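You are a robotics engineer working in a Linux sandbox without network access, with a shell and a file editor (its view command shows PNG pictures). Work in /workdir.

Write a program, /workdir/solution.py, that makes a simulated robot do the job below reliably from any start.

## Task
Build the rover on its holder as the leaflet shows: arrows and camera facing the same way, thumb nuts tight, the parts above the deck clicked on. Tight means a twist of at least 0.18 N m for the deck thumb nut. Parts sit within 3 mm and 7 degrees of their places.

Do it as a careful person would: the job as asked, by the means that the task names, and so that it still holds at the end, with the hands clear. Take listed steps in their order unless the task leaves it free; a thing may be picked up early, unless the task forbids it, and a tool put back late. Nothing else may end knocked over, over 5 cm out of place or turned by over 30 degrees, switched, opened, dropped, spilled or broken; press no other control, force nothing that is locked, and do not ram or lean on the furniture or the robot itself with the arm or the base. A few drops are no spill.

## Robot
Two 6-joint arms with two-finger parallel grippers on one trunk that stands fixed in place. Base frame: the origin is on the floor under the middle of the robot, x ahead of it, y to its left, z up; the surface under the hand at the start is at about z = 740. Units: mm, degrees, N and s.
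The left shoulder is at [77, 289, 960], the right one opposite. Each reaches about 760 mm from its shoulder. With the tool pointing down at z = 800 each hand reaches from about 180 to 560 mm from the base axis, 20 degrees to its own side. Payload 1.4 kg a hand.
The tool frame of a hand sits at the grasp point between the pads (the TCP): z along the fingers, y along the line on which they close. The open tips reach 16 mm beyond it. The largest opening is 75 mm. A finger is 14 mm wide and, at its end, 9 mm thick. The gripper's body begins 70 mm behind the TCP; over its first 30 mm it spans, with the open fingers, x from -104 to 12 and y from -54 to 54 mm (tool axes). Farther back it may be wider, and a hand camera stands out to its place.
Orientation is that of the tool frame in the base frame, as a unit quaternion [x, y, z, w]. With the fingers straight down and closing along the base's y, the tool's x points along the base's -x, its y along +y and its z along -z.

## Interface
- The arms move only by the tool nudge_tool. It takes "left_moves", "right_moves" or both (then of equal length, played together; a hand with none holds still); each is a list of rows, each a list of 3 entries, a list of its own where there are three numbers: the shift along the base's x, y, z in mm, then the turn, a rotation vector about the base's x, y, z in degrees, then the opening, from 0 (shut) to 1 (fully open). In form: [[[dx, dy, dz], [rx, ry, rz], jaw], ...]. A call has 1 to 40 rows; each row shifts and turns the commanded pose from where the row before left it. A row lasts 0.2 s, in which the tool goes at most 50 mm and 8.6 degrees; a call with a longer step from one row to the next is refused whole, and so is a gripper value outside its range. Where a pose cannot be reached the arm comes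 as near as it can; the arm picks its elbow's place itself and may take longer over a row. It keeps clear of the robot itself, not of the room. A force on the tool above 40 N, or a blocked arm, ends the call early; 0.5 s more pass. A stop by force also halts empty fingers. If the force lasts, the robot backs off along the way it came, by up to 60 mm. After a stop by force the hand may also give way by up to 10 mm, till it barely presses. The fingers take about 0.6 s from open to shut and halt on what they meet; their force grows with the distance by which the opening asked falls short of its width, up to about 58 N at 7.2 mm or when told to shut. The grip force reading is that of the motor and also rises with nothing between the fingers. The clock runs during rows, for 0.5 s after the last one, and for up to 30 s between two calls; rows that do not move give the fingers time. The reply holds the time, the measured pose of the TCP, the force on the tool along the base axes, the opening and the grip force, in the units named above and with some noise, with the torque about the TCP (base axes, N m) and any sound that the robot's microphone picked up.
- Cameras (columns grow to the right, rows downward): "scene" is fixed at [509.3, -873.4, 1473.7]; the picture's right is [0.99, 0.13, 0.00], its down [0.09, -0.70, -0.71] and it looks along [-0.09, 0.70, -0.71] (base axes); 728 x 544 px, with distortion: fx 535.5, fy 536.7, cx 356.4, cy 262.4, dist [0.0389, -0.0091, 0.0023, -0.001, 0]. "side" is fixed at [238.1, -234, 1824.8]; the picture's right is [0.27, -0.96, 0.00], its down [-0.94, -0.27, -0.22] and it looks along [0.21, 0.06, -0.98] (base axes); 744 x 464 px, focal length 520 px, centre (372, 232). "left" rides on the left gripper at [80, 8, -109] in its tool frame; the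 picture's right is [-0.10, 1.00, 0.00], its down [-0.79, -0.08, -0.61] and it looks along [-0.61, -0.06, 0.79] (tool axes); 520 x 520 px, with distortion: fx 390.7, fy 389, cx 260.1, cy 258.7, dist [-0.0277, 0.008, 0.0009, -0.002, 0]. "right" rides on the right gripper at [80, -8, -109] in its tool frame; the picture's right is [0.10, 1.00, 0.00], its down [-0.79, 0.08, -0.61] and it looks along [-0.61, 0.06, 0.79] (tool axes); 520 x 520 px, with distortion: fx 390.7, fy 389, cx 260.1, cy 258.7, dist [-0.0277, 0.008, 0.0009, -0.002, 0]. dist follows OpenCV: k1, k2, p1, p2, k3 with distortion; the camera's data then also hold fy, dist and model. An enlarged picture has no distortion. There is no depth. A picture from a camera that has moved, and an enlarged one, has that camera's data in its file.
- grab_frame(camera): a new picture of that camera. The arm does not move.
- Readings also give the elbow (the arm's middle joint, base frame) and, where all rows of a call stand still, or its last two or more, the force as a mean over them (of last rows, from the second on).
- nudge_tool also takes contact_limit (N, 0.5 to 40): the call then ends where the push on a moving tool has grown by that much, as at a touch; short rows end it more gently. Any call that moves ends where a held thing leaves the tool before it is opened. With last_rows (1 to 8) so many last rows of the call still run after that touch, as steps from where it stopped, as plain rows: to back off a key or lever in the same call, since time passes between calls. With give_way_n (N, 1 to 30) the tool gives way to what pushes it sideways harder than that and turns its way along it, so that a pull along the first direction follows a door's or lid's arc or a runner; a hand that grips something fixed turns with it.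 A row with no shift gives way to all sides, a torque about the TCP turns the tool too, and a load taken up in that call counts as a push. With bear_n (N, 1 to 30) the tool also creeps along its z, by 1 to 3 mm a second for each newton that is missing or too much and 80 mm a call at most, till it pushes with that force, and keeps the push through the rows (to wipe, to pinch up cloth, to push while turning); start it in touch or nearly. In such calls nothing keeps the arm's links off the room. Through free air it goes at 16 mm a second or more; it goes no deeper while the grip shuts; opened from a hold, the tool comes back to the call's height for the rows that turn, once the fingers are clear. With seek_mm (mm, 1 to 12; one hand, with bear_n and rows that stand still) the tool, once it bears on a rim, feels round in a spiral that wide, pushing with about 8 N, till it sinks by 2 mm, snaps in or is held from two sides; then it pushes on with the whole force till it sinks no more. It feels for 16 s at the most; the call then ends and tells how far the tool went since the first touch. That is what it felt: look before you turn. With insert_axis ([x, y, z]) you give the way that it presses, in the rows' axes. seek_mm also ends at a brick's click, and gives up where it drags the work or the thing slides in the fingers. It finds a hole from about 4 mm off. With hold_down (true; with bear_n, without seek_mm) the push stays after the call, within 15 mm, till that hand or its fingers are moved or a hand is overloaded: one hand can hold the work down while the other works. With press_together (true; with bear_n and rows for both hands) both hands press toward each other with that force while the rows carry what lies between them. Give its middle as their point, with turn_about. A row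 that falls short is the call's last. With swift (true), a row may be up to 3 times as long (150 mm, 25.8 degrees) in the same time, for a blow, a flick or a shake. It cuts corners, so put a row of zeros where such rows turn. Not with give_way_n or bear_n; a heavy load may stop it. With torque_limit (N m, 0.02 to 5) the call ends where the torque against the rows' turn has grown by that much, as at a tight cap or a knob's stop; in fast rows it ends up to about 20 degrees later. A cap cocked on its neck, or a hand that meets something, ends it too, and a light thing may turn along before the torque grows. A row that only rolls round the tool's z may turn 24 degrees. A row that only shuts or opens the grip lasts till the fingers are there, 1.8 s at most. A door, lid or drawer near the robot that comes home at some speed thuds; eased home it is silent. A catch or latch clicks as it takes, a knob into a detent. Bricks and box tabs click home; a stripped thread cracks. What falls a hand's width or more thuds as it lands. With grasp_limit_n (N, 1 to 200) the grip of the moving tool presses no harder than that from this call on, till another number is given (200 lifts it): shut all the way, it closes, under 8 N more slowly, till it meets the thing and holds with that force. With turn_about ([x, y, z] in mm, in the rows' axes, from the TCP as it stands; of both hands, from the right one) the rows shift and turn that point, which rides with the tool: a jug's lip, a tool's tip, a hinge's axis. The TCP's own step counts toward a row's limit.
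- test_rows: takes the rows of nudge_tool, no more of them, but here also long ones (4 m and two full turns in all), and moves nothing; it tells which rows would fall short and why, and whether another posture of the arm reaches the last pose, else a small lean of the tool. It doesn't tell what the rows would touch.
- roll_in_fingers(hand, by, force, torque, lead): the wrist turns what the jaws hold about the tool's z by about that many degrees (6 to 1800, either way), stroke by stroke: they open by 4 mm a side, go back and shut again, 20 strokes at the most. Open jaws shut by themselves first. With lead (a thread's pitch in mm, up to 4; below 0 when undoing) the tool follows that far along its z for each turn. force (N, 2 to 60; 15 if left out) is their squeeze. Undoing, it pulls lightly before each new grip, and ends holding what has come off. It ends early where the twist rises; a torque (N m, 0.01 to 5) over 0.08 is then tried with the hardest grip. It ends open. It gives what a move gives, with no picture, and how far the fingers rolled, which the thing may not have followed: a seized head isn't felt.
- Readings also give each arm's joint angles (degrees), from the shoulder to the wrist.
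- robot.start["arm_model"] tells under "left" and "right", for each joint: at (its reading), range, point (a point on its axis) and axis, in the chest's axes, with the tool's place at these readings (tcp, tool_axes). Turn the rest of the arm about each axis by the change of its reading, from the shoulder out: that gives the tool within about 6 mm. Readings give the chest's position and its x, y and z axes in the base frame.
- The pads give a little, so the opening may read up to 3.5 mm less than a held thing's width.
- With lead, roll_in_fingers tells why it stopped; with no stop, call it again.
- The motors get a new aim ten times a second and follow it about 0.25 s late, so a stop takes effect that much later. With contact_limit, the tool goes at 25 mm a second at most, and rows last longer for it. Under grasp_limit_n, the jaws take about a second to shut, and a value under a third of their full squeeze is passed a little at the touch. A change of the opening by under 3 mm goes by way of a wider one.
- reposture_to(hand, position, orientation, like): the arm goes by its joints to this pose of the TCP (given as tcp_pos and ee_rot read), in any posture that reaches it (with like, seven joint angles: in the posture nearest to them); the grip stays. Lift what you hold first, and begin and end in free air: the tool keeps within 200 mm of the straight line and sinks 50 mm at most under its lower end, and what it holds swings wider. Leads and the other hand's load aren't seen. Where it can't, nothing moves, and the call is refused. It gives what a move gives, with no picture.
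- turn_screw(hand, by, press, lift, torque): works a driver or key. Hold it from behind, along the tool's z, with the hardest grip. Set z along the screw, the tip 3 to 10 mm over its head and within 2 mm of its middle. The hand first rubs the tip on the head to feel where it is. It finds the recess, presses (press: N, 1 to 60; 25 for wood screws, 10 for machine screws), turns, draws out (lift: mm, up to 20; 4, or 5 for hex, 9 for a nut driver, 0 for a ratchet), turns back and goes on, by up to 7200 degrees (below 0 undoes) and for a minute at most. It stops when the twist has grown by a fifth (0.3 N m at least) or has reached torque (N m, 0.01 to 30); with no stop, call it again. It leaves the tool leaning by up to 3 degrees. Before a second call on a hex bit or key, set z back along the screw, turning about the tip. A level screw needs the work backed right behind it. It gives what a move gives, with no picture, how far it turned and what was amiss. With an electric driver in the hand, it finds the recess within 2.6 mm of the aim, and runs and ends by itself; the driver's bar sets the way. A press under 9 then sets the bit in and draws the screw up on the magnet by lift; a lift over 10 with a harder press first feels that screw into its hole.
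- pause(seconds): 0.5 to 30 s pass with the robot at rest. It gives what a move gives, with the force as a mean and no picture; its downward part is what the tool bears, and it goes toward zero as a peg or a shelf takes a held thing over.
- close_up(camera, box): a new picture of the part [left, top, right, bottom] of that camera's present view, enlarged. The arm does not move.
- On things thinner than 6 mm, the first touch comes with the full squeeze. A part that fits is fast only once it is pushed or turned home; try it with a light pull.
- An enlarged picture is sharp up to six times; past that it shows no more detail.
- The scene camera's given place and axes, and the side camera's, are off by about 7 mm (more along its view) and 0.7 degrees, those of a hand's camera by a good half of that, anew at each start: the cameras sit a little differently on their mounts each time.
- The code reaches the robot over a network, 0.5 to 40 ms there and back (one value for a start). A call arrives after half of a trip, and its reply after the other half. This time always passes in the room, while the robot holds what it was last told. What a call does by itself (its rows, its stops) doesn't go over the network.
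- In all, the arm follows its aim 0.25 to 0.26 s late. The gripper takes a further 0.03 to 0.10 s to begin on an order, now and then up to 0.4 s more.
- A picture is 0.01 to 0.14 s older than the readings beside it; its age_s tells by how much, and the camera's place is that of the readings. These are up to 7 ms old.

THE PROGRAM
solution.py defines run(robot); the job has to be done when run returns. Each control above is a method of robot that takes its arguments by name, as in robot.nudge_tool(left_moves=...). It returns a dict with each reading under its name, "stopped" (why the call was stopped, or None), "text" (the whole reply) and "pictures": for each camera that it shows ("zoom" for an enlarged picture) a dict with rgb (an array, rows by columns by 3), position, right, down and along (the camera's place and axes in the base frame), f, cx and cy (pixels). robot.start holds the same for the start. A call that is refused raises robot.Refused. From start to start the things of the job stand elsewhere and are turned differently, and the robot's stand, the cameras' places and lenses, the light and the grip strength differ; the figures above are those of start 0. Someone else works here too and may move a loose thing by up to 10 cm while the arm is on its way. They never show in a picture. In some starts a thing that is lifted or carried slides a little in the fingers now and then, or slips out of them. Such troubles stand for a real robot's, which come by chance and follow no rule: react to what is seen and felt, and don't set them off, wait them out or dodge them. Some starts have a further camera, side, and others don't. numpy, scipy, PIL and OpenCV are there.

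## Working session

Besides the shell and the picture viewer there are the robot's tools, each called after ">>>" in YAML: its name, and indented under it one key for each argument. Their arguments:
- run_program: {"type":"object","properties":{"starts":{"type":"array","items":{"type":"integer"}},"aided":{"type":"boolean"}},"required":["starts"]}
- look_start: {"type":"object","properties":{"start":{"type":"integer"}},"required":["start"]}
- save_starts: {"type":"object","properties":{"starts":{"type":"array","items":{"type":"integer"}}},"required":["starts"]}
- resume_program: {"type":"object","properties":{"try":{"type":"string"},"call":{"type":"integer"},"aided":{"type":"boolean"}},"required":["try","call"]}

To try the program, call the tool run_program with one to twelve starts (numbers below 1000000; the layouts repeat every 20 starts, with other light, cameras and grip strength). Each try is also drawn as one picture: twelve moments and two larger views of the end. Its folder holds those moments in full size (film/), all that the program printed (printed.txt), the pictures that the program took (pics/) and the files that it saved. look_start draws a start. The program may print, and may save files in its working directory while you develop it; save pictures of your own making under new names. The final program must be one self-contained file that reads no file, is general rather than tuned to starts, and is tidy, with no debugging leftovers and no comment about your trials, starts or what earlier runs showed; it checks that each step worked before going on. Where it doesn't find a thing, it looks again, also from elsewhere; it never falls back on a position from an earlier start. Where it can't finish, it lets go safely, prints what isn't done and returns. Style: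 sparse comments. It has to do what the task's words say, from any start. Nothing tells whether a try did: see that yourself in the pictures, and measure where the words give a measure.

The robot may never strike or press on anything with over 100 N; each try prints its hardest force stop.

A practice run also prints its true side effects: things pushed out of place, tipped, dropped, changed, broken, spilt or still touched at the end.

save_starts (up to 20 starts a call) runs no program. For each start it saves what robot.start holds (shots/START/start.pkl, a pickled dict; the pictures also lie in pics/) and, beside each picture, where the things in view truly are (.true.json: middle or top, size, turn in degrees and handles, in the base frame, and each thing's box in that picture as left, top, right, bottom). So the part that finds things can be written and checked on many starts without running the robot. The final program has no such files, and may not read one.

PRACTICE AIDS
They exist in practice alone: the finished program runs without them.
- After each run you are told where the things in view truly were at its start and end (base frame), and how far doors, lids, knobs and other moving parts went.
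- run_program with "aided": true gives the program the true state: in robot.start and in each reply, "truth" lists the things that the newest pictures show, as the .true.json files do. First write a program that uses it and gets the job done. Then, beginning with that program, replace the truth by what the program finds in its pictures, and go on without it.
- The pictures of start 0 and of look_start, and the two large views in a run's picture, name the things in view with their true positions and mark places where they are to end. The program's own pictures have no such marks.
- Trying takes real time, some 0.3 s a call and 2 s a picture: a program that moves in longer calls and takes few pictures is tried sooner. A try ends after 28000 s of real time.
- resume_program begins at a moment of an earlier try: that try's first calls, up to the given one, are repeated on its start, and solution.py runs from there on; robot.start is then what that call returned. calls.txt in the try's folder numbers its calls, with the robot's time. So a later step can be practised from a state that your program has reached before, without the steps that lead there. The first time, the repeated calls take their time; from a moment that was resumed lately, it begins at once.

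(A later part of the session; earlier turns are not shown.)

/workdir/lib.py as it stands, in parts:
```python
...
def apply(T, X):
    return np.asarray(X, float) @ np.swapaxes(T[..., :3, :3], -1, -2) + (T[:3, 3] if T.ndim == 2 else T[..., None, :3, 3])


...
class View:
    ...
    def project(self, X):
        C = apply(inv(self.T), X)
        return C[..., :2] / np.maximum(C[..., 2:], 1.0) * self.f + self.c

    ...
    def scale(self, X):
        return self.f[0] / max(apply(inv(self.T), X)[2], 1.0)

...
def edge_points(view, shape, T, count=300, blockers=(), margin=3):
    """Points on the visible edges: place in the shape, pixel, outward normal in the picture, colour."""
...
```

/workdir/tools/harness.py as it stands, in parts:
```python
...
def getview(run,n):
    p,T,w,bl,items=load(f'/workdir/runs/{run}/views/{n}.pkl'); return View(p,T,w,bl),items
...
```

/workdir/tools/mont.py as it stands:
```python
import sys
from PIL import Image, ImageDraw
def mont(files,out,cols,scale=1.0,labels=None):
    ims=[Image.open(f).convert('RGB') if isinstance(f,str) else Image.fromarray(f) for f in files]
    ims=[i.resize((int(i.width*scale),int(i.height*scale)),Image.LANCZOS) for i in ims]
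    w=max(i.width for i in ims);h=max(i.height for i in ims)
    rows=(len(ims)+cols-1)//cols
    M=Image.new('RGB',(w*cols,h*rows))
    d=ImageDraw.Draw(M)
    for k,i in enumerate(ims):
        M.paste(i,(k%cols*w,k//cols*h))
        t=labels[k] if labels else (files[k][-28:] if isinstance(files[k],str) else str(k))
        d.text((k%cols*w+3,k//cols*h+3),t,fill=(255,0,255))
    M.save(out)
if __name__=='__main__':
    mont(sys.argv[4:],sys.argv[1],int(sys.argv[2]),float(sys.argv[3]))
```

```bash
cd /workdir; cat > tools/zs.py <<'EOF'
# zs.py run:n[:k] ... zoomed overlays of the k-th item (default all) around the first item
from harness import *
from dv import mont
def crop(run,n,k=None,px=390,plain=False):
    v,items=getview(run,n); its=[i for _,i in items if i]; its=its if k is None else [its[k]]
    if its:
        sh,T=its[0]; c=v.project(apply(T,sh.centre)); h=np.clip(1.25*sh.radius*v.scale(apply(T,sh.centre)),40,260)
    else: c=np.array([260,260.]); h=260
    s=px/(2*h); M=np.array([[s,0,px/2-s*c[0]],[0,s,px/2-s*c[1]]]); im=cv2.warpAffine(v.rgb,M,(px,px),flags=cv2.INTER_CUBIC)
    im=(255*(im/255)**.75).astype('u1')
    for sh,T in [] if plain else its:
        for p in edge_points(v,sh,T,500)[1]*s+M[:,2]: cv2.circle(im,tuple(p.round().astype(int).tolist()),1,(255,0,255),-1 if px>450 else 0) if 0 else im.__setitem__((int(np.clip(round(p[1]),0,px-1)),int(np.clip(round(p[0]),0,px-1))),(255,0,255))
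    return im
if __name__=='__main__':
    ims=[];lab=[];px=int(os.environ.get('S',390))
    for a in sys.argv[1:]:
        w=a.split(':'); run=w[0] if '_' in w[0] else sorted(d for d in os.listdir('runs') if d.endswith('_start'+w[0]))[-1]
        ims.append(crop(run,w[1],int(w[2]) if len(w)>2 and w[2]!='p' else None,px,w[-1]=='p')); lab.append(a)
    mont(ims,'v/a.png',min(len(ims),1600//px),labels=lab)
EOF
S=520 ./py tools/zs.py 124:1109:0 124:1114:0 124:1119:0 124:1191:0 120:277:0 124:1228:0
```

```text
(no output)
```

View /workdir/v/a.png

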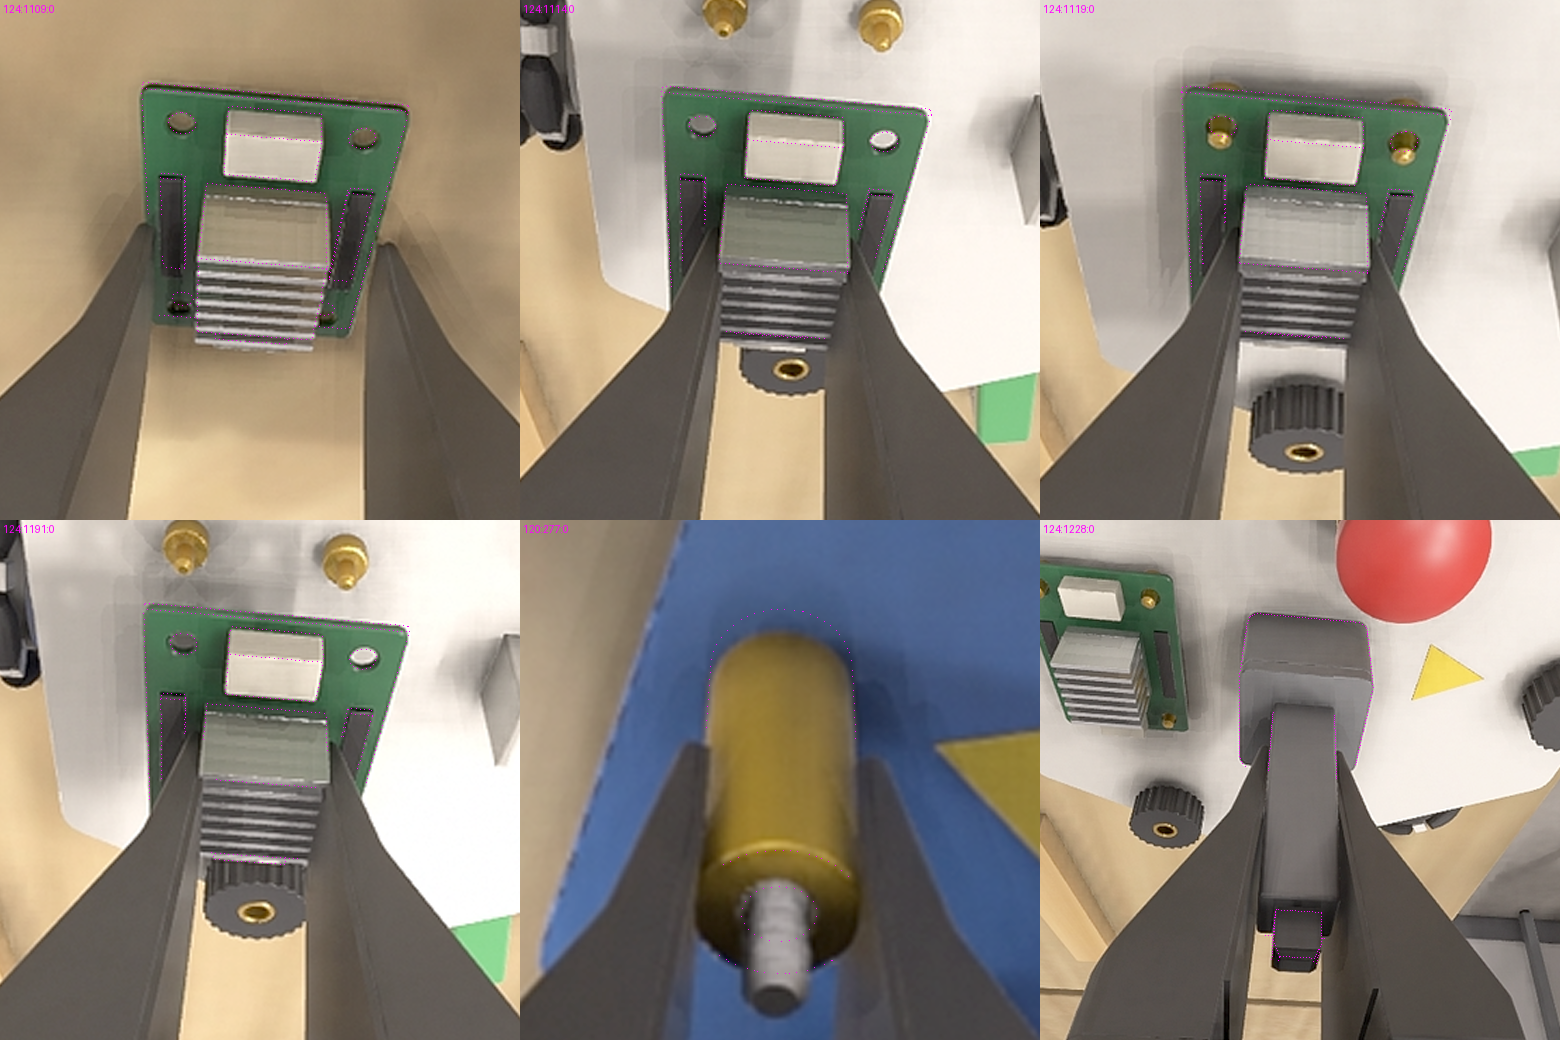

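```bash
cd /workdir; awk '$1>=357 && $1<=385' runs/036_start120/say.txt | grep -v "refit\|grasp" | cut -c1-130 ; ./py tools/aims.py 036_start120 369 376; echo; awk '$1>=604 && $1<=712' runs/036_start134/say.txt | grep -v "refit\|grasp" | cut -c1-110 | head -72
```

```text
357 == spacer [379.3 243.7 759.7] left seat 2 1.54 29.45 30.00 641.50 False
367 closed -1.50
370 hold [-1.2 -0.4 -0.7 -0.0 0.5 0.0] 0.81 0.91 0.86
370 base [-0.1 -0.4 0.3 0.3 -0.1 0.1] 0.64 0.42
371    at [0.6 -2.5 47.4 -0.8 0.5 -0.2]
372    at [0.6 0.0 30.5 -0.2 0.1 0.0]
373    at [1.2 -0.6 15.4 -0.8 -0.0 -0.1]
375    at [1.1 0.3 75.2 0.1 -0.1 0.1]
376 hold [-1.1 -0.3 -1.0 0.2 0.3 -0.2] 0.84 0.91 0.86
376 base [1.4 -2.3 -1.9 0.2 0.0 0.2] 0.44 0.40
377    at [2.4 -3.5 54.0 -0.8 -0.1 -0.1]
378    rub [-1.2 0.2 50.3] [-1.8 0.4 54.0]
379    at [0.5 -0.6 31.1 -0.5 -0.1 -0.1]
380    at [0.8 -1.4 14.9 -0.8 -0.0 -0.0]
382    at [1.0 -1.2 78.5 -0.2 0.2 -0.1]
383 hold [-1.5 -0.4 -0.4 0.1 0.9 -0.1] 0.86 0.91 0.86
383 base [1.6 -0.5 -0.8 0.3 0.1 0.2] 0.56 0.40
384    at [-0.6 -2.7 46.6 -0.3 -0.1 -0.3]
385    at [1.0 -0.2 32.0 -0.5 0.1 0.1]
369 l 17 [492.1 -52.7 885.1] q [38.1 49.5 58.2 41.4 85.2 -4.2] aim-q [0.3 1.5 -1.3 0.6 0.6 0.6] F [-4.2 3.7 -0.9] 14.5
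371 l 10 [493.2 -55.9 854.6] q [38.1 50.5 63.7 34.0 84.4 -3.9] aim-q [0.0 1.5 0.5 -0.3 -0.3 0.5] F [-0.6 -0.2 0.9] 14.5
372 l 6 [493.1 -57.4 837.7] q [38.4 52.1 64.6 32.0 85.3 -3.9] aim-q [0.4 1.6 0.5 -0.4 0.8 0.1] F [-0.6 0.1 1.3] 14.5
373 l 9 [493.7 -57.6 822.5] q [38.3 52.8 67.2 28.2 85.0 -3.8] aim-q [0.1 3.0 1.0 -2.1 -0.5 0.6] F [-2.2 1.3 6.3] 14.5
374 l 2 [494.2 -57.3 824.3] q [38.3 52.7 66.9 28.5 85.1 -3.9] aim-q [0.0 -0.2 0.0 -0.3 -0.1 0.1] F [1.7 -1.8 0.2] 14.5
375 l 10 [495.9 -56.5 885.4] q [38.2 49.8 58.2 40.1 85.3 -4.0] aim-q [0.1 -2.2 -0.4 0.2 0.6 0.0] F [0.9 -0.3 -1.7] 14.5

604 search 0.98 0.86 1.00
604 == thumb nut [281.4 -45.5 746.5] right seat 1 0.45 0.07 0.00 1331.90 False
611 closed -1.80
614 hold [0.8 0.1 -0.5 0.1 -0.3 0.0] 0.88 0.97 0.93
614 base [-1.2 -1.1 2.0 -0.0 -0.2 -0.4] 0.79 0.52
615    at [0.4 0.8 6.7 -0.2 -0.0 0.3]
616 started [1.3 -2.5 6.8] 36
618 pull 6.89 
621    at [-0.2 -1.0 32.0 -0.1 0.1 -0.2]
624 hold [1.1 0.1 -0.9 0.0 -0.7 0.0] 0.80 0.98 0.93
624 base [-1.9 -0.6 1.9 -0.0 -0.2 -0.4] 0.80 0.46
625    at [1.3 -0.1 7.0 -0.6 -0.0 0.3]
626 started [2.2 -2.4 7.0] 36
628 pull 6.24 
631    at [-0.3 0.0 31.7 -0.0 0.1 0.0]
634 hold [1.2 0.0 -1.0 -0.0 -0.9 0.0] 0.80 0.98 0.93
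634 base [-2.2 -0.6 1.5 -0.1 -0.1 -0.4] 0.78 0.46
635    at [0.7 -0.7 7.4 0.4 -0.2 0.0]
636 started [1.2 -3.0 7.7] 36
638 pull 6.54 
641    at [-0.9 0.4 31.4 -0.0 -0.2 0.3]
644 hold [1.1 0.0 -0.9 -0.1 -1.0 0.0] 0.83 0.98 0.93
644 base [-1.8 -0.5 1.7 -0.0 -0.2 -0.3] 0.80 0.47
645    at [0.6 0.9 7.3 0.4 -0.4 0.0]
646 started [1.8 -4.1 7.6] 36
648 pull 5.96 
651    at [-0.4 0.1 30.2 0.3 -0.3 0.1]
654 hold [1.1 0.0 -0.8 -0.1 -1.2 0.0] 0.82 0.98 0.93
654 base [-2.0 -0.7 1.6 -0.1 -0.2 -0.4] 0.79 0.47
655    at [1.3 0.4 7.1 0.2 -0.3 0.0]
656 started [2.2 -3.0 7.5] 36
658 pull 7.41 
661    at [0.3 1.0 32.0 -0.0 0.0 0.1]
664 hold [1.2 0.0 -0.6 -0.3 -2.2 -0.0] 0.83 0.97 0.93
665    at [0.4 0.5 0.1 0.2 0.3 0.1]
668 == thumb nut [480.4 -327.5 747.2] right seat 1 0.45 0.00 0.00 1480.90 False
675 closed -1.80
678 hold [-1.2 0.2 -1.2 0.1 -1.2 -0.0] 0.91 0.98 0.93
678 base [-0.7 -1.3 2.0 0.2 -0.3 -0.4] 0.75 0.54
679    at [-0.2 -1.2 5.9 -0.2 -0.1 0.3]
680 started [0.5 -1.9 5.2] 32
682 pull 7.34 
685    at [-1.1 -0.1 30.5 -0.0 -0.2 -0.0]
688 hold [-0.5 0.1 -2.2 0.1 -1.0 -0.0] 0.84 0.99 0.93
688 base [-0.2 -1.7 1.8 0.2 -0.3 -0.0] 0.75 0.54
689    at [-0.1 2.3 7.1 -0.0 -0.1 0.2]
690 started [3.0 -2.8 7.4] 32
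692 pull 6.83 
695    at [-0.0 0.1 30.4 -0.0 -0.2 -0.1]
697 hold [-0.4 0.1 -2.3 0.1 -0.7 -0.0] 0.85 0.98 0.93
697 base [-0.5 -1.8 1.9 0.2 -0.2 -0.1] 0.76 0.53
698    at [-0.1 0.4 7.0 -0.1 -0.3 -0.1]
699 started [0.2 -2.4 4.9] 32
701 pull 6.74 
704    at [-1.6 -0.6 29.8 0.1 -0.3 -0.1]
707 hold [-0.2 0.1 -2.4 0.1 -1.7 0.0] 0.83 0.98 0.93
707 base [-0.7 -1.9 1.8 0.2 -0.2 -0.0] 0.76 0.54
708    at [1.2 0.6 7.1 -0.3 -0.5 0.3]
709 started [0.8 -3.2 7.2] 32
711 pull 6.35 
```

```bash
cd /workdir && wc -l src/*.py && cat src/10_base.py src/40_arm.py src/45_world.py
```

```text
    88 src/10_base.py
   137 src/20_shape.py
   142 src/25_parts.py
   257 src/30_fit.py
   158 src/35_table.py
   302 src/40_arm.py
   155 src/45_world.py
   389 src/50_plan.py
    55 src/55_steps.py
   145 src/60_survey.py
    67 src/65_seek.py
   193 src/70_skills.py
   196 src/75_fit_in.py
   139 src/80_main.py
  2423 total
"""Builds the rover: finds the parts by fitting their shapes to camera pictures, then fits them in the leaflet's order."""
import copy
import functools
import itertools

import cv2
import numpy as np
from scipy.ndimage import distance_transform_edt
from scipy.optimize import least_squares
from scipy.spatial import ConvexHull, cKDTree
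from scipy.spatial.transform import Rotation

TABLE = 740.0
UP = np.array([0.0, 0.0, 1.0])
DEG = np.pi / 180


# ---------------------------------------------------------------- poses

def spin(axis, degrees):
    """Rotation matrices about a coordinate axis, for one angle or an array of them."""
    a = np.asarray(degrees, float) * DEG
    i, j = (axis + 1) % 3, (axis + 2) % 3
    R = np.zeros(a.shape + (3, 3))
    R[..., axis, axis] = 1
    R[..., i, i] = R[..., j, j] = np.cos(a)
    R[..., j, i] = np.sin(a)
    R[..., i, j] = -np.sin(a)
    return R


def pose(p=(0, 0, 0), R=np.eye(3)):
    p, R = np.asarray(p, float), np.asarray(R, float)
    T = np.zeros(np.broadcast_shapes(p.shape[:-1], R.shape[:-2]) + (4, 4))
    T[..., :3, :3], T[..., :3, 3], T[..., 3, 3] = R, p, 1
    return T


def flat(x, y, z, yaw=0.0):
    return pose((x, y, z), spin(2, yaw))


def inv(T):
    R = np.swapaxes(T[..., :3, :3], -1, -2)
    return pose(-(R @ T[..., :3, 3:])[..., 0], R)


def apply(T, X):
    return np.asarray(X, float) @ np.swapaxes(T[..., :3, :3], -1, -2) + (T[:3, 3] if T.ndim == 2 else T[..., None, :3, 3])


def shifted(T, d):
    T = T.copy()
    T[..., :3, 3] += d
    return T


def twist_pose(v):
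    """Pose from a shift in mm and a rotation vector in degrees."""
    v = np.asarray(v, float)
    return pose(v[..., :3], Rotation.from_rotvec(v[..., 3:] * DEG).as_matrix())


def pose_twist(T):
    return np.concatenate([T[..., :3, 3], Rotation.from_matrix(T[..., :3, :3]).as_rotvec() / DEG], -1)


def yaw_of(T):
    return np.arctan2(T[1, 0] - T[0, 1], T[0, 0] + T[1, 1]) / DEG


def angle(a, b):
    return np.arccos(np.clip(np.sum(unit(a) * unit(b), -1), -1, 1)) / DEG


def norm(v):
    return np.linalg.norm(v, axis=-1)


def unit(v):
    v = np.asarray(v, float)
    return v / np.maximum(norm(v), 1e-9)[..., None]


def wrap(a, period=360.0):
    return (a + period / 2) % period - period / 2


# ---------------------------------------------------------------- the arms

LOWER = np.array([-148, -88, 24, -88, 2, -118.0])
UPPER = np.array([173, 118, 175, 88, 178, 118.0])
STIFFNESS = np.array([80, 80, 80, 10, 10, 10]) * DEG
FASTEST = np.array([40, 35, 40, 45, 45, 60.0])
LAG = np.array([0.06, 0.06, 0.06, 0.16, 0.16, 0.16])
ROW = 0.2
SPAN = 75.0
FOCAL = 390.0
NO_LOAD = (0.0, np.zeros(3))
TIP = np.array([44.0, 0.0, 166.25])


def chain(side, q):
    """A point on each joint's axis, the axes, and the tool's pose, for joint angles q."""
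    q = np.moveaxis(np.asarray(q, float), -1, 0)
    turn = spin(2, side * q[0])
    base = np.broadcast_to([60.0, -300.0 * side, 960.0], turn.shape[:-1])
    shoulder = base + 20 * turn[..., 0]
    elbow = shoulder + 264 * (turn @ spin(1, q[1]))[..., 2]
    wrist = elbow + turn @ spin(1, q[1] + q[2]) @ np.array([-60.0, 0.0, 245.0])
    pitch = turn @ spin(1, q[1] + q[2] + q[3])
    hand = wrist + 74 * pitch[..., 2]
    R = pitch @ spin(0, side * (q[4] - 90)) @ spin(2, side * q[5])
    axes = [side * turn[..., 2]] + [turn[..., 1]] * 3 + [side * pitch[..., 0], side * R[..., 2]]
    return np.stack([base, shoulder, elbow, wrist, hand, hand], -2), np.stack(axes, -2), pose(hand + R @ TIP, R)


def solve(side, T):
    """Joint angles for the tool's pose; the elbow is left straight where it is out of reach."""
    R = T[..., :3, :3]
    x, y, z = np.moveaxis(T[..., :3, 3] - R @ TIP - [60.0, -300.0 * side, 960.0], -1, 0)
    turn = np.arctan2(y, x) / DEG
    M = spin(2, -turn) @ R
    pitch = wrap(np.arctan2(M[..., 0, 2], M[..., 2, 2]) / DEG - 140) + 140
    M = spin(1, -pitch) @ M
    swing = np.arctan2(-M[..., 1, 2], M[..., 2, 2]) / DEG
    roll = np.arctan2(-M[..., 0, 1], M[..., 0, 0]) / DEG
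    r, z = np.hypot(x, y) - 20 - 74 * np.sin(pitch * DEG), z - 74 * np.cos(pitch * DEG)
    upper, fore = 264.0, np.hypot(60, 245)
    bend = np.arccos(np.clip((r * r + z * z - upper ** 2 - fore ** 2) / (2 * upper * fore), -1, 1))
    lift = (np.arctan2(r, z) - np.arctan2(fore * np.sin(bend), upper + fore * np.cos(bend))) / DEG
    elbow = (bend + np.arctan2(60, 245)) / DEG
    return np.stack([side * turn, lift, elbow, pitch - lift - elbow, 90 + side * swing, side * roll], -1)


def leeway(q):
    """Degrees left to the nearest joint's end."""
    return np.minimum(q - LOWER - [0, 0, 1, 0, 0, 0], UPPER - q).min(-1)


def joint_torques(side, q, force, point):
    """Torques in N m that make up a force at a point of the hand."""
    points, axes, _ = chain(side, q)
    return np.sum(axes * np.cross(np.asarray(point)[..., None, :] - points, force), -1) / 1000


def own_weight(side, q):
    points, axes, T = chain(side, q)
    middles = [(points[..., 1, :] + points[..., 2, :]) / 2, (points[..., 2, :] + points[..., 3, :]) / 2,
               points[..., 3, :], points[..., 4, :], points[..., 4, :] + 70 * T[..., :3, 2]]
    return sum(np.sum(axes * np.cross(middle[..., None, :] - points, -UP), -1) * (np.arange(6) <= k + 1) * mass / 102
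               for k, (middle, mass) in enumerate(zip(middles, (1.4, 1.0, 0.45, 0.35, 0.9))))


def friction(side, q):
    """Degrees by which each joint trails its aim; that grows with the joint's load."""
    return [0.33, 0.45, 0.35, 0.5, 0.63, 0.57] + np.abs(own_weight(side, q)) * [0, 0.085, 0.09, 0.3, 0.3, 0]


def camera_pose(picture):
    U, _, V = np.linalg.svd(np.c_[picture['right'], picture['down'], picture['along']])
    return pose(picture['position'], U @ V)


class Errors:
    """How an arm differs from its readings: its stand, its joints' zeros, their flex and slack, its fingers' place."""
    SPREAD = np.r_[20, 20, 10, 1, 1, 3, 0.01, [1.5] * 2, [3] * 3, 0.001, [0.1] * 2, [0.7] * 2, 0.1, [0.06] * 6, [2] * 3, [0.3] * 3]
    USUAL = np.r_[[0] * 12, 0, 0.1, 0.1, 0.7, 0.3, 0, [-0.1] * 6, [0] * 6]

    def __init__(self, values=USUAL):
        self.values = values
        self.zero, self.flex, self.slack = values[6:24].reshape(3, 6)
        self.stand, self.tip = twist_pose(values[:6]), twist_pose(values[24:])


class Arm:
    """One arm, driven by its joints, with each aim set ahead by what friction and damping hold back."""

    def __init__(self, robot, name):
        self.robot, self.name, self.side = robot, name, 1 if name == 'right' else -1
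        self.home = pose([60, -300 * self.side, 960])
        self.errors, self.jaw, self.load, self.sounds = Errors(), SPAN, NO_LOAD, ''
        self.read(robot.start)
        self.aim, self.rows = self.q.copy(), 0
        self.mount = inv(chain(self.side, self.q)[2]) @ camera_pose(robot.start['pictures'][name])
        self.camera, self.wood = self.mount, None

    def read(self, reply):
        p = reply[self.name + '_tcp_pos']
        turned = solve(self.side, pose(p, Rotation.from_quat(reply[self.name + '_ee_rot']).as_matrix()))
        joints = np.delete(reply[self.name + '_joint angles'], 2)
        self.q = solve(self.side, pose(p, chain(self.side, (turned + joints) / 2)[2][:3, :3]))
        self.overstretched = joints[2] < 18
        self.gap, self.stopped, self.text = reply[self.name + '_finger_gap'], reply.get('stopped'), reply.get('text', '')
        self.torque = np.array(reply[self.name + '_wrist_torque'])
        self.sounds += ' '.join(line for line in self.text.splitlines() if line.startswith('heard'))

    def sag(self, q):
        """What must be added to the aims to bear the arm and its load: a weight at a point in the tool's frame."""
        weight, point = self.load
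        T = chain(self.side, q)[2]
        torque = joint_torques(self.side, q, weight * UP, T[..., :3, 3] + T[..., :3, :3] @ point)
        return torque / STIFFNESS - 0.02 * own_weight(self.side, q)

    def strain(self):
        return np.clip((self.aim - self.q - self.sag(self.q)) / friction(self.side, self.q), -1, 1)

    def offsets(self, q, strain, errors):
        return errors.zero + errors.flex * own_weight(self.side, q) + errors.slack * strain

    def tool_at(self, q, strain=0.0, errors=None):
        errors = errors or self.errors
        T = chain(self.side, q + self.offsets(q, strain, errors))[2]
        return self.home @ errors.stand @ inv(self.home) @ T @ errors.tip

    def rough_joints(self, T):
        return solve(self.side, self.home @ inv(self.errors.stand) @ inv(self.home) @ T @ inv(self.errors.tip)) - self.errors.zero

    def joints_for(self, T, strain=0.0):
        q = self.rough_joints(T)
        true = q + self.errors.zero
        return true - self.offsets(true - self.offsets(q, strain, self.errors), strain, self.errors)

    def nearest_joints(self, tools):
        """Joint angles for tool poses; where a joint would pass its end, the tool leans in or out instead."""
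        across = unit(np.cross(tools[:, :3, 3] - self.home[:3, 3], UP))
        leans = np.r_[0, np.outer(np.arange(3, 50, 3), [1, -1]).ravel()]
        turns = Rotation.from_rotvec((leans[:, None, None] * DEG * across).reshape(-1, 3)).as_matrix()
        q = self.joints_for(pose(tools[:, :3, 3], turns.reshape(len(leans), -1, 3, 3) @ tools[:, :3, :3]))
        spare = np.minimum(q - LOWER - [0, 0, 7, 0, 0, 0], UPPER - q)[..., 1:4].min(-1)
        best = np.argmax(np.minimum(spare, 2.5) - 0.01 * np.abs(leans)[:, None], 0)
        return np.clip(q[best, np.arange(len(tools))], LOWER + [2, 2, 3, 2, 2, 2], UPPER - 2)

    @property
    def tool(self):
        return self.tool_at(self.q, self.strain())

    def synchronise(self, q=None):
        """Give the arm an aim outright, so that it is known again; tells whether the arm took it."""
        if q is None:
            self.aim = self.q.copy()
            q = self.q + self.sag(self.q) + self.overstretched * np.array([0, -18, 28, -12, 0, 0])
        q = np.clip(q, LOWER + 0.3, UPPER - 0.3)
        T = chain(self.side, q)[2]
        try:
            self.read(self.robot.reposture_to(hand=self.name, position=T[:3, 3].tolist(), like=np.insert(q, 2, 0).tolist(),
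                                              orientation=Rotation.from_matrix(T[:3, :3]).as_quat().tolist()))
        except self.robot.Refused:
            say('refused reposture')
            return False
        self.aim, self.rows = q, 0
        return True

    def refresh(self, rows=100):
        """The sum of many rows drifts, and a stop of either arm resets both: give the aim outright now and then."""
        if self.rows >= rows:
            self.synchronise(self.aim)

    def send(self, aims, **options):
        """Play joint aims, one for each row, split where a row would be too long; tells whether all were played."""
        path = [self.aim]
        for aim in np.clip(aims, LOWER + 0.3, UPPER - 0.3):
            step = pose_twist(inv(chain(self.side, path[-1])[2]) @ chain(self.side, aim)[2])
            path += list(np.linspace(path[-1], aim, 2 + int(max(norm(step[:3]) / 47, norm(step[3:]) / 8.2)))[1:])
        T = chain(self.side, path)[2]
        shifts = np.diff(T[:, :3, 3], axis=0)
        turns = Rotation.from_matrix(T[1:, :3, :3] @ T[:-1, :3, :3].transpose(0, 2, 1)).as_rotvec() / DEG
        rows = [[s, t, self.jaw / SPAN] for s, t in zip(shifts.tolist(), turns.tolist())]
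        for first in range(0, len(rows), 40):
            self.read(self.robot.nudge_tool(**{self.name + '_moves': rows[first:first + 40]}, **options))
            self.aim = path[min(first + 40, len(rows))]
            self.rows += len(rows[first:first + 40])
            if self.stopped or self.overstretched or 'short by' in self.text:
                stopped = self.stopped or 'out of reach'
                self.synchronise()
                self.stopped = stopped
                return False
        return True

    def follow(self, path, hold=2, extra=0.0, **options):
        """Run through joint angles, one for each row; extra are torques to be added."""
        path = np.vstack([self.q, path])
        steps = np.diff(path, axis=0)
        ways = np.sign(steps) * (np.abs(path - self.q).max(0) > 0.1)
        for k in range(1, len(ways)):
            ways[k] = np.where(np.abs(steps[k]) < 0.01, ways[k - 1], ways[k])
        lead = friction(self.side, path[1:])
        if np.abs(path - self.q).max() < 3:
            lead = np.clip((self.aim - self.q - self.sag(self.q)) * ways, lead, 1.4 * lead)
        aims = path[1:] + self.sag(path[1:]) + lead * ways + extra / STIFFNESS
        aims[:-1] += (steps[1:] + steps[:-1]) / 2 * LAG / ROW
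        return self.send(np.vstack([aims] + [aims[-1]] * hold), **options)

    def paced(self, route, speed):
        """One set of joint angles for each row along a route, easing in and out; speed is in mm a second."""
        route = np.vstack([np.linspace(a, b, 9)[:-1] for a, b in zip([self.q, *route], route)] + [route[-1]])
        T = chain(self.side, route)[2]
        steps = pose_twist(inv(T[:-1]) @ T[1:])
        seconds = np.r_[0, np.cumsum(np.max([norm(steps[:, :3]) / speed, norm(steps[:, 3:]) / min(38, speed / 2.5),
                                             np.max(np.abs(np.diff(route, axis=0)) / FASTEST, 1)], 0))]
        rise, fall = 1 + speed // 90, min(speed / 16, 4)
        k = np.arange(int(seconds[-1] / ROW + (rise + fall) / 2) + 1) + 0.5
        rate = np.minimum(np.minimum((k + 0.3) / rise, k[::-1] / fall), 1)
        at = np.cumsum(rate) / rate.sum() * seconds[-1]
        return np.stack([np.interp(at, seconds, joint) for joint in route.T], 1)

    def go(self, route, speed=180.0, hold=2, **options):
        return self.follow(self.paced(np.atleast_2d(route), speed), hold, **options)

    def glide(self, targets, speed=70.0, hold=2, point=None):
        """Move the tool along straight lines through the poses; for a point's sake, the wrist does the finest turn."""
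        tools = [self.tool]
        for T in targets:
            start, twist = tools[-1], pose_twist(inv(tools[-1]) @ T)
            tools += list(start @ twist_pose(np.linspace(0, 1, 2 + int(norm(twist[:3]) / 12))[1:, None] * twist))
        q = self.joints_for(np.array(tools), self.strain())
        steps = np.diff(q, axis=0)
        strain = np.where(np.abs(steps) > 0.1, np.sign(steps), self.strain())
        q = self.joints_for(np.array(tools[1:]), strain)
        if point is not None and np.abs(q[:, 0] - self.q[0]).max() < 0.3:
            points, axes, _ = chain(self.side, q[-1])
            J = np.vstack([np.cross(axes, point - points).T * DEG, axes.T]) * np.c_[[3, 3, 3, 1, 1, 3]]
            q += np.outer(self.q[0] - q[:, 0], np.r_[1, np.linalg.lstsq(J[:, 1:], -J[:, 0], rcond=None)[0]])
        return self.go(np.clip(q, LOWER, UPPER), speed, hold)

    def pushing(self, force, point, q):
        """The aims that make a force at a point of the hand, with the joints at q."""
        ways = np.sign(self.joints_for(shifted(self.tool, 3 * unit(force))) - self.joints_for(self.tool))
        return q + self.sag(q) + friction(self.side, q) * ways + joint_torques(self.side, q, force, point) / STIFFNESS

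    def push(self, force, point, q=None, rows=4, hold=2):
        aim = self.pushing(force, point, self.q if q is None else q)
        return self.send(np.vstack([np.linspace(self.aim, aim, rows + 1)[1:]] + [aim] * hold))

    def rub(self, tools, point, force):
        """Slide through the poses, one for each row, pressing a point of the hand down."""
        q = self.joints_for(tools, self.strain())
        along = unit(np.gradient(tools[:, :3, 3], axis=0))
        return self.follow(q, 1, joint_torques(self.side, q, force * (0.4 * along - UP)[:, None], point))

    def seek(self, force, width):
        """Let the arm feel round for a hole, pressing down."""
        rows = [[[0, 0, 0], [0, 0, 0], self.jaw / SPAN]] * 2
        self.read(self.robot.nudge_tool(**{self.name + '_moves': rows}, bear_n=force, seek_mm=width, insert_axis=[0, 0, -1]))
        self.synchronise()

    def relax(self):
        return self.send(np.linspace(self.aim, self.q + self.sag(self.q), 3)[1:])

    def set_jaw(self, width, rows=1):
        self.jaw = float(np.clip(width, 0, SPAN))
        return self.send([self.aim] * rows)

    def snap(self, point=None, radius=None):
        """A picture, enlarged round a point if one is given, taken once the arm is still."""
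        box = [0, 0, 520, 520]
        if point is not None:
            x, y, z = apply(inv(self.tool @ self.camera), point)
            half = np.clip(FOCAL * radius / max(z, 1), 44, 260)
            middle = np.clip(np.array([x, y]) * FOCAL / max(z, 1) + 260, half, 520 - half)
            box = np.r_[middle - half, middle + half].round().astype(int).tolist()
        for _ in range(3):
            picture = self.robot.close_up(camera=self.name, box=box)['pictures']['zoom']
            before, self.q = self.q, solve(self.side, camera_pose(picture) @ inv(self.mount))
            if norm(np.diff(chain(self.side, [before, self.q])[2][:, :3, 3], axis=0)) < 1.3:
                break
            say('moving', self.q - before)
            self.read(self.robot.pause(seconds=0.5))
        return picture

    def vantages(self, point, distance, slants=(10, 25, 40), rolls=(-40, 0, 40), rise=10):
        """Joint angles from which the camera sees a point just beyond the fingertips."""
        way, slant, roll = (g.ravel() for g in np.meshgrid(np.arange(0, 360, 20.0), slants, rolls))
        sight = spin(2, way) @ spin(1, -slant) @ np.array([[0, 1, 0], [1, 0, 0], [0, 0, -1.0]]) @ spin(2, roll)
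        q = self.joints_for(pose(point - distance * sight[..., 2], sight @ spin(0, -rise)) @ inv(self.camera))
        return q[leeway(q) > 3]

    def calibrate(self, sightings):
        """Fit the errors to sightings: (q, strain, a thing's pose from the camera, its true pose)."""
        q, strain, seen, true = (np.array(column) for column in zip(*sightings))

        def misfit(values):
            off = pose_twist(inv(true) @ self.tool_at(q, strain, Errors(values)) @ self.camera @ seen)
            return np.r_[(off / [0.5, 0.5, 0.6, 0.25, 0.25, 0.15]).ravel(), (values - Errors.USUAL) / Errors.SPREAD]

        result = least_squares(misfit, self.errors.values, x_scale=Errors.SPREAD, loss='soft_l1', f_scale=2.0, max_nfev=12)
        self.errors = Errors(result.x)
        return result.fun[:6 * len(q)].reshape(-1, 6)


# ---------------------------------------------------------------- the world

CHEST = np.array([[x, y, z] for x, z in ((174, 795), (174, 815), (172, 832), (165, 846), (130, 848), (90, 848), (50, 848))
                  for y in range(-450, 451, 12)], float)


class Thing:
    def __init__(self, kind, T):
        self.kind, self.shape, self.T = kind, kind.shape, T
        self.loose = kind in PINCHES
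        self.failures, self.misses = [], 0

    def fail(self, tool):
        """Note a pose of the tool at which taking it failed."""
        self.failures.append(tool)
        self.misses += 1

    @property
    def middle(self):
        return apply(self.T, self.shape.centre)


class World:
    """The things found so far, the points on the furniture, and a map of the table."""

    def __init__(self):
        self.things, self.furniture, self.doubts = [], CHEST, []
        self.fixtures = np.zeros(GRID.shape[:2], bool)
        self.open_table = np.zeros(GRID.shape[:2])

    def add(self, kind, fit):
        self.things.append(Thing(kind, fit.T))
        return self.things[-1]

    def changed(self, without, extra):
        """A copy with some things taken away and others added."""
        world = copy.copy(self)
        world.things = [t for t in self.things if t not in without] + extra
        return world

    def near(self, point, reach, without=()):
        return [t for t in self.things if t not in without and norm(t.middle - point) < reach + t.shape.radius]

    def bodies(self, point=np.zeros(3), reach=np.inf, without=()):
        return [(t.shape, t.T) for t in self.near(point, reach, without)]

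    def points(self, point, reach, spacing, without=()):
        X = np.vstack([self.furniture] + [apply(T, shape.cloud(spacing)) for shape, T in self.bodies(point, reach, without)])
        return X[norm(X - point) < reach]

    def chart(self, views):
        """Take the table's extent and the large things on it from the views; those rise toward their far side."""
        table = Map(views, self.bodies())
        self.fixtures = table.fixtures()
        points = [CHEST] + [ring(76, TABLE + z, t.T[:2, 3], 90) for t in self.things if t.kind is CHASSIS for z in (3, 10)]
        for patch in regions(self.fixtures, 2000):
            xy = GRID[::4, ::4][patch[::4, ::4]]
            tops = np.minimum(70 + 1.73 * (norm(xy) - norm(xy).min()), 260)
            rim = ~(cv2.erode(patch.astype(np.uint8), disc(14)) > 0)[::4, ::4][patch[::4, ::4]]
            points += [np.c_[xy, TABLE + tops], np.c_[xy, TABLE + tops / 2][rim], np.c_[xy, TABLE + 8 + 0 * tops][rim]]
        self.furniture = np.vstack(points)
        self.open_table = CELL * distance_transform_edt(table.table & ~self.fixtures)

    def find_plate(self, views, kind):
        height = CHASSIS_TOP if kind is CHASSIS else TABLE + PLATE
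        for place in Map(views, self.bodies(), height).plates(kind.colour):
            for view in best_views(views, np.r_[place, height], 90)[:2]:
                fit = search(view, kind, place, 25, self.bodies())
                if fit.found > 0.4 and fit.match > 0.75:
                    return self.add(kind, fit)
        return None

    def find_rest(self, views):
        table = Map(views, (), TABLE + 12)
        strips = cv2.morphologyEx(np.uint8(table.share['beech'] > 0.3), cv2.MORPH_CLOSE, disc(9))
        for strip in regions(strips * (self.open_table > 20), 2000)[:1]:
            place = GRID[strip].mean(0)
            fits = [search(view, REST, place, 35, self.bodies()) for view in best_views(views, np.r_[place, TABLE], 70)[:3]]
            if fits:
                self.add(REST, max(fits, key=lambda fit: fit.found * fit.seen))

    def loose(self, kind):
        return [t for t in self.things if t.kind is kind and t.loose]

    def refit(self, view, thing, span):
        """Correct a thing's pose if the view shows it within span mm of where it was; gives the Fit."""
        others = self.bodies(thing.middle, 110, [thing])
        fit = settle(view, thing.kind, slide(view, thing.shape, [grounded(thing.kind, thing.T)], span, others)[0], others)
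        if thing.kind in (CAMERA, DECK) and thing.loose:
            fit = right_way_round(view, thing.kind, fit, others)
        say('refit', thing.kind.name, pose_twist(inv(thing.T) @ fit.T), fit.found, fit.match, fit.seen, view=view, item=(thing.shape, fit.T))
        if confirming(fit):
            thing.T = fit.T
        return fit

    def review(self, view, things, fallen=()):
        """Correct the things that the view shows, add new ones, and forget those whose place is bare or taken by another."""
        unsure = {}
        for thing in things:
            if view.inside(view.project(thing.middle), 10) and not confirming(self.refit(view, thing, 10)) and thing.loose:
                fit = Fit(view, thing.shape, thing.T, self.bodies(thing.middle, 110, [thing]))
                if fit.seen > 0.6 and thing.kind is not DECK or fit.seen > 0.3 and fit.wooden > 0.8:
                    unsure[thing] = fit
        self.things = [t for t in self.things if t not in unsure]
        self.notice([view], fallen)
        for thing, fit in unsure.items():
            if fit.wooden < 0.7 and not any(norm(t.middle - thing.middle) < 22 for t in self.things):
                self.things.append(thing)
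            else:
                say('gone', thing.kind.name, thing.middle)

    def notice(self, views, fallen=()):
        """Add the parts that the views show in unexplained places; what stays unexplained becomes a doubt."""
        doubts = []
        for _ in range(2):
            earlier, doubts = doubts, []
            table = Map(views, self.bodies(), TABLE + 12)
            for spot in table.spots(self.open_table > 12):
                if any(norm(spot[0] - other[0]) < 3 for other in earlier) or not self.identify(views, *spot, fallen):
                    doubts.append(spot)
        self.doubts = [spot for spot in self.doubts if not on_map(table.count, spot[0])] + doubts

    def notice_aloft(self, view, kind, plate):
        """Add a part of this kind that has fallen on a plate of the rover."""
        top = plate.T[2, 3]
        others = [(t.shape, t.T) for t in self.things if t.middle[2] > top and t is not plate]
        share = Map([view], others, top + 10).share[kind.colour]
        for patch in regions((share > 0.5) & (norm(GRID - plate.T[:2, 3]) < 125), 70)[:4]:
            fits = [search(view, kind, GRID[patch].mean(0), 12 + kind.shape.radius / 2, others, True, top + lift) for lift in (2, 22)]
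            fit = max(fits, key=lambda f: f.score)
            say('aloft', kind.name, fit.T[:3, 3], fit.T[2, :3], fit.found, fit.match, fit.seen, view=view, item=(kind.shape, fit.T))
            middle = apply(fit.T, kind.shape.centre)
            if convincing(fit) and fit.found > 0.66 and norm(middle[:2] - plate.T[:2, 3]) < 125 and not self.occupied(middle, [plate]):
                return self.add(kind, fit)
        return None

    def occupied(self, point, without=()):
        return any(shape.gap(apply(inv(T), [point]))[0] < 3 for shape, T in self.bodies(point, 5, without))

    def identify(self, views, place, area, colours, fallen):
        point = np.r_[place, TABLE + 12]
        near = self.bodies(point, 110)
        if self.occupied(point):
            return False
        kinds = [kind for kind in KIT if colours[kind.colour] + colours['red'] * (kind is BUTTON) > 0.12
                 and area > 0.15 * kind.shape.radius ** 2]
        for view in best_views(views, point, 30, near)[:1] if kinds else ():
            fits = {kind: search(view, kind, place, 12 + np.sqrt(area) / 2, near, kind in fallen) for kind in kinds}
            kind = max(fits, key=lambda k: gain(fits[k]))
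            if convincing(fits[kind]) and not self.occupied(apply(fits[kind].T, kind.shape.centre)):
                say('noticed', kind.name, fits[kind].T[:3, 3], fits[kind].T[2, :3], fits[kind].found, fits[kind].match, view=view, item=(kind.shape, fits[kind].T))
                return self.add(kind, fits[kind])
        return False
```

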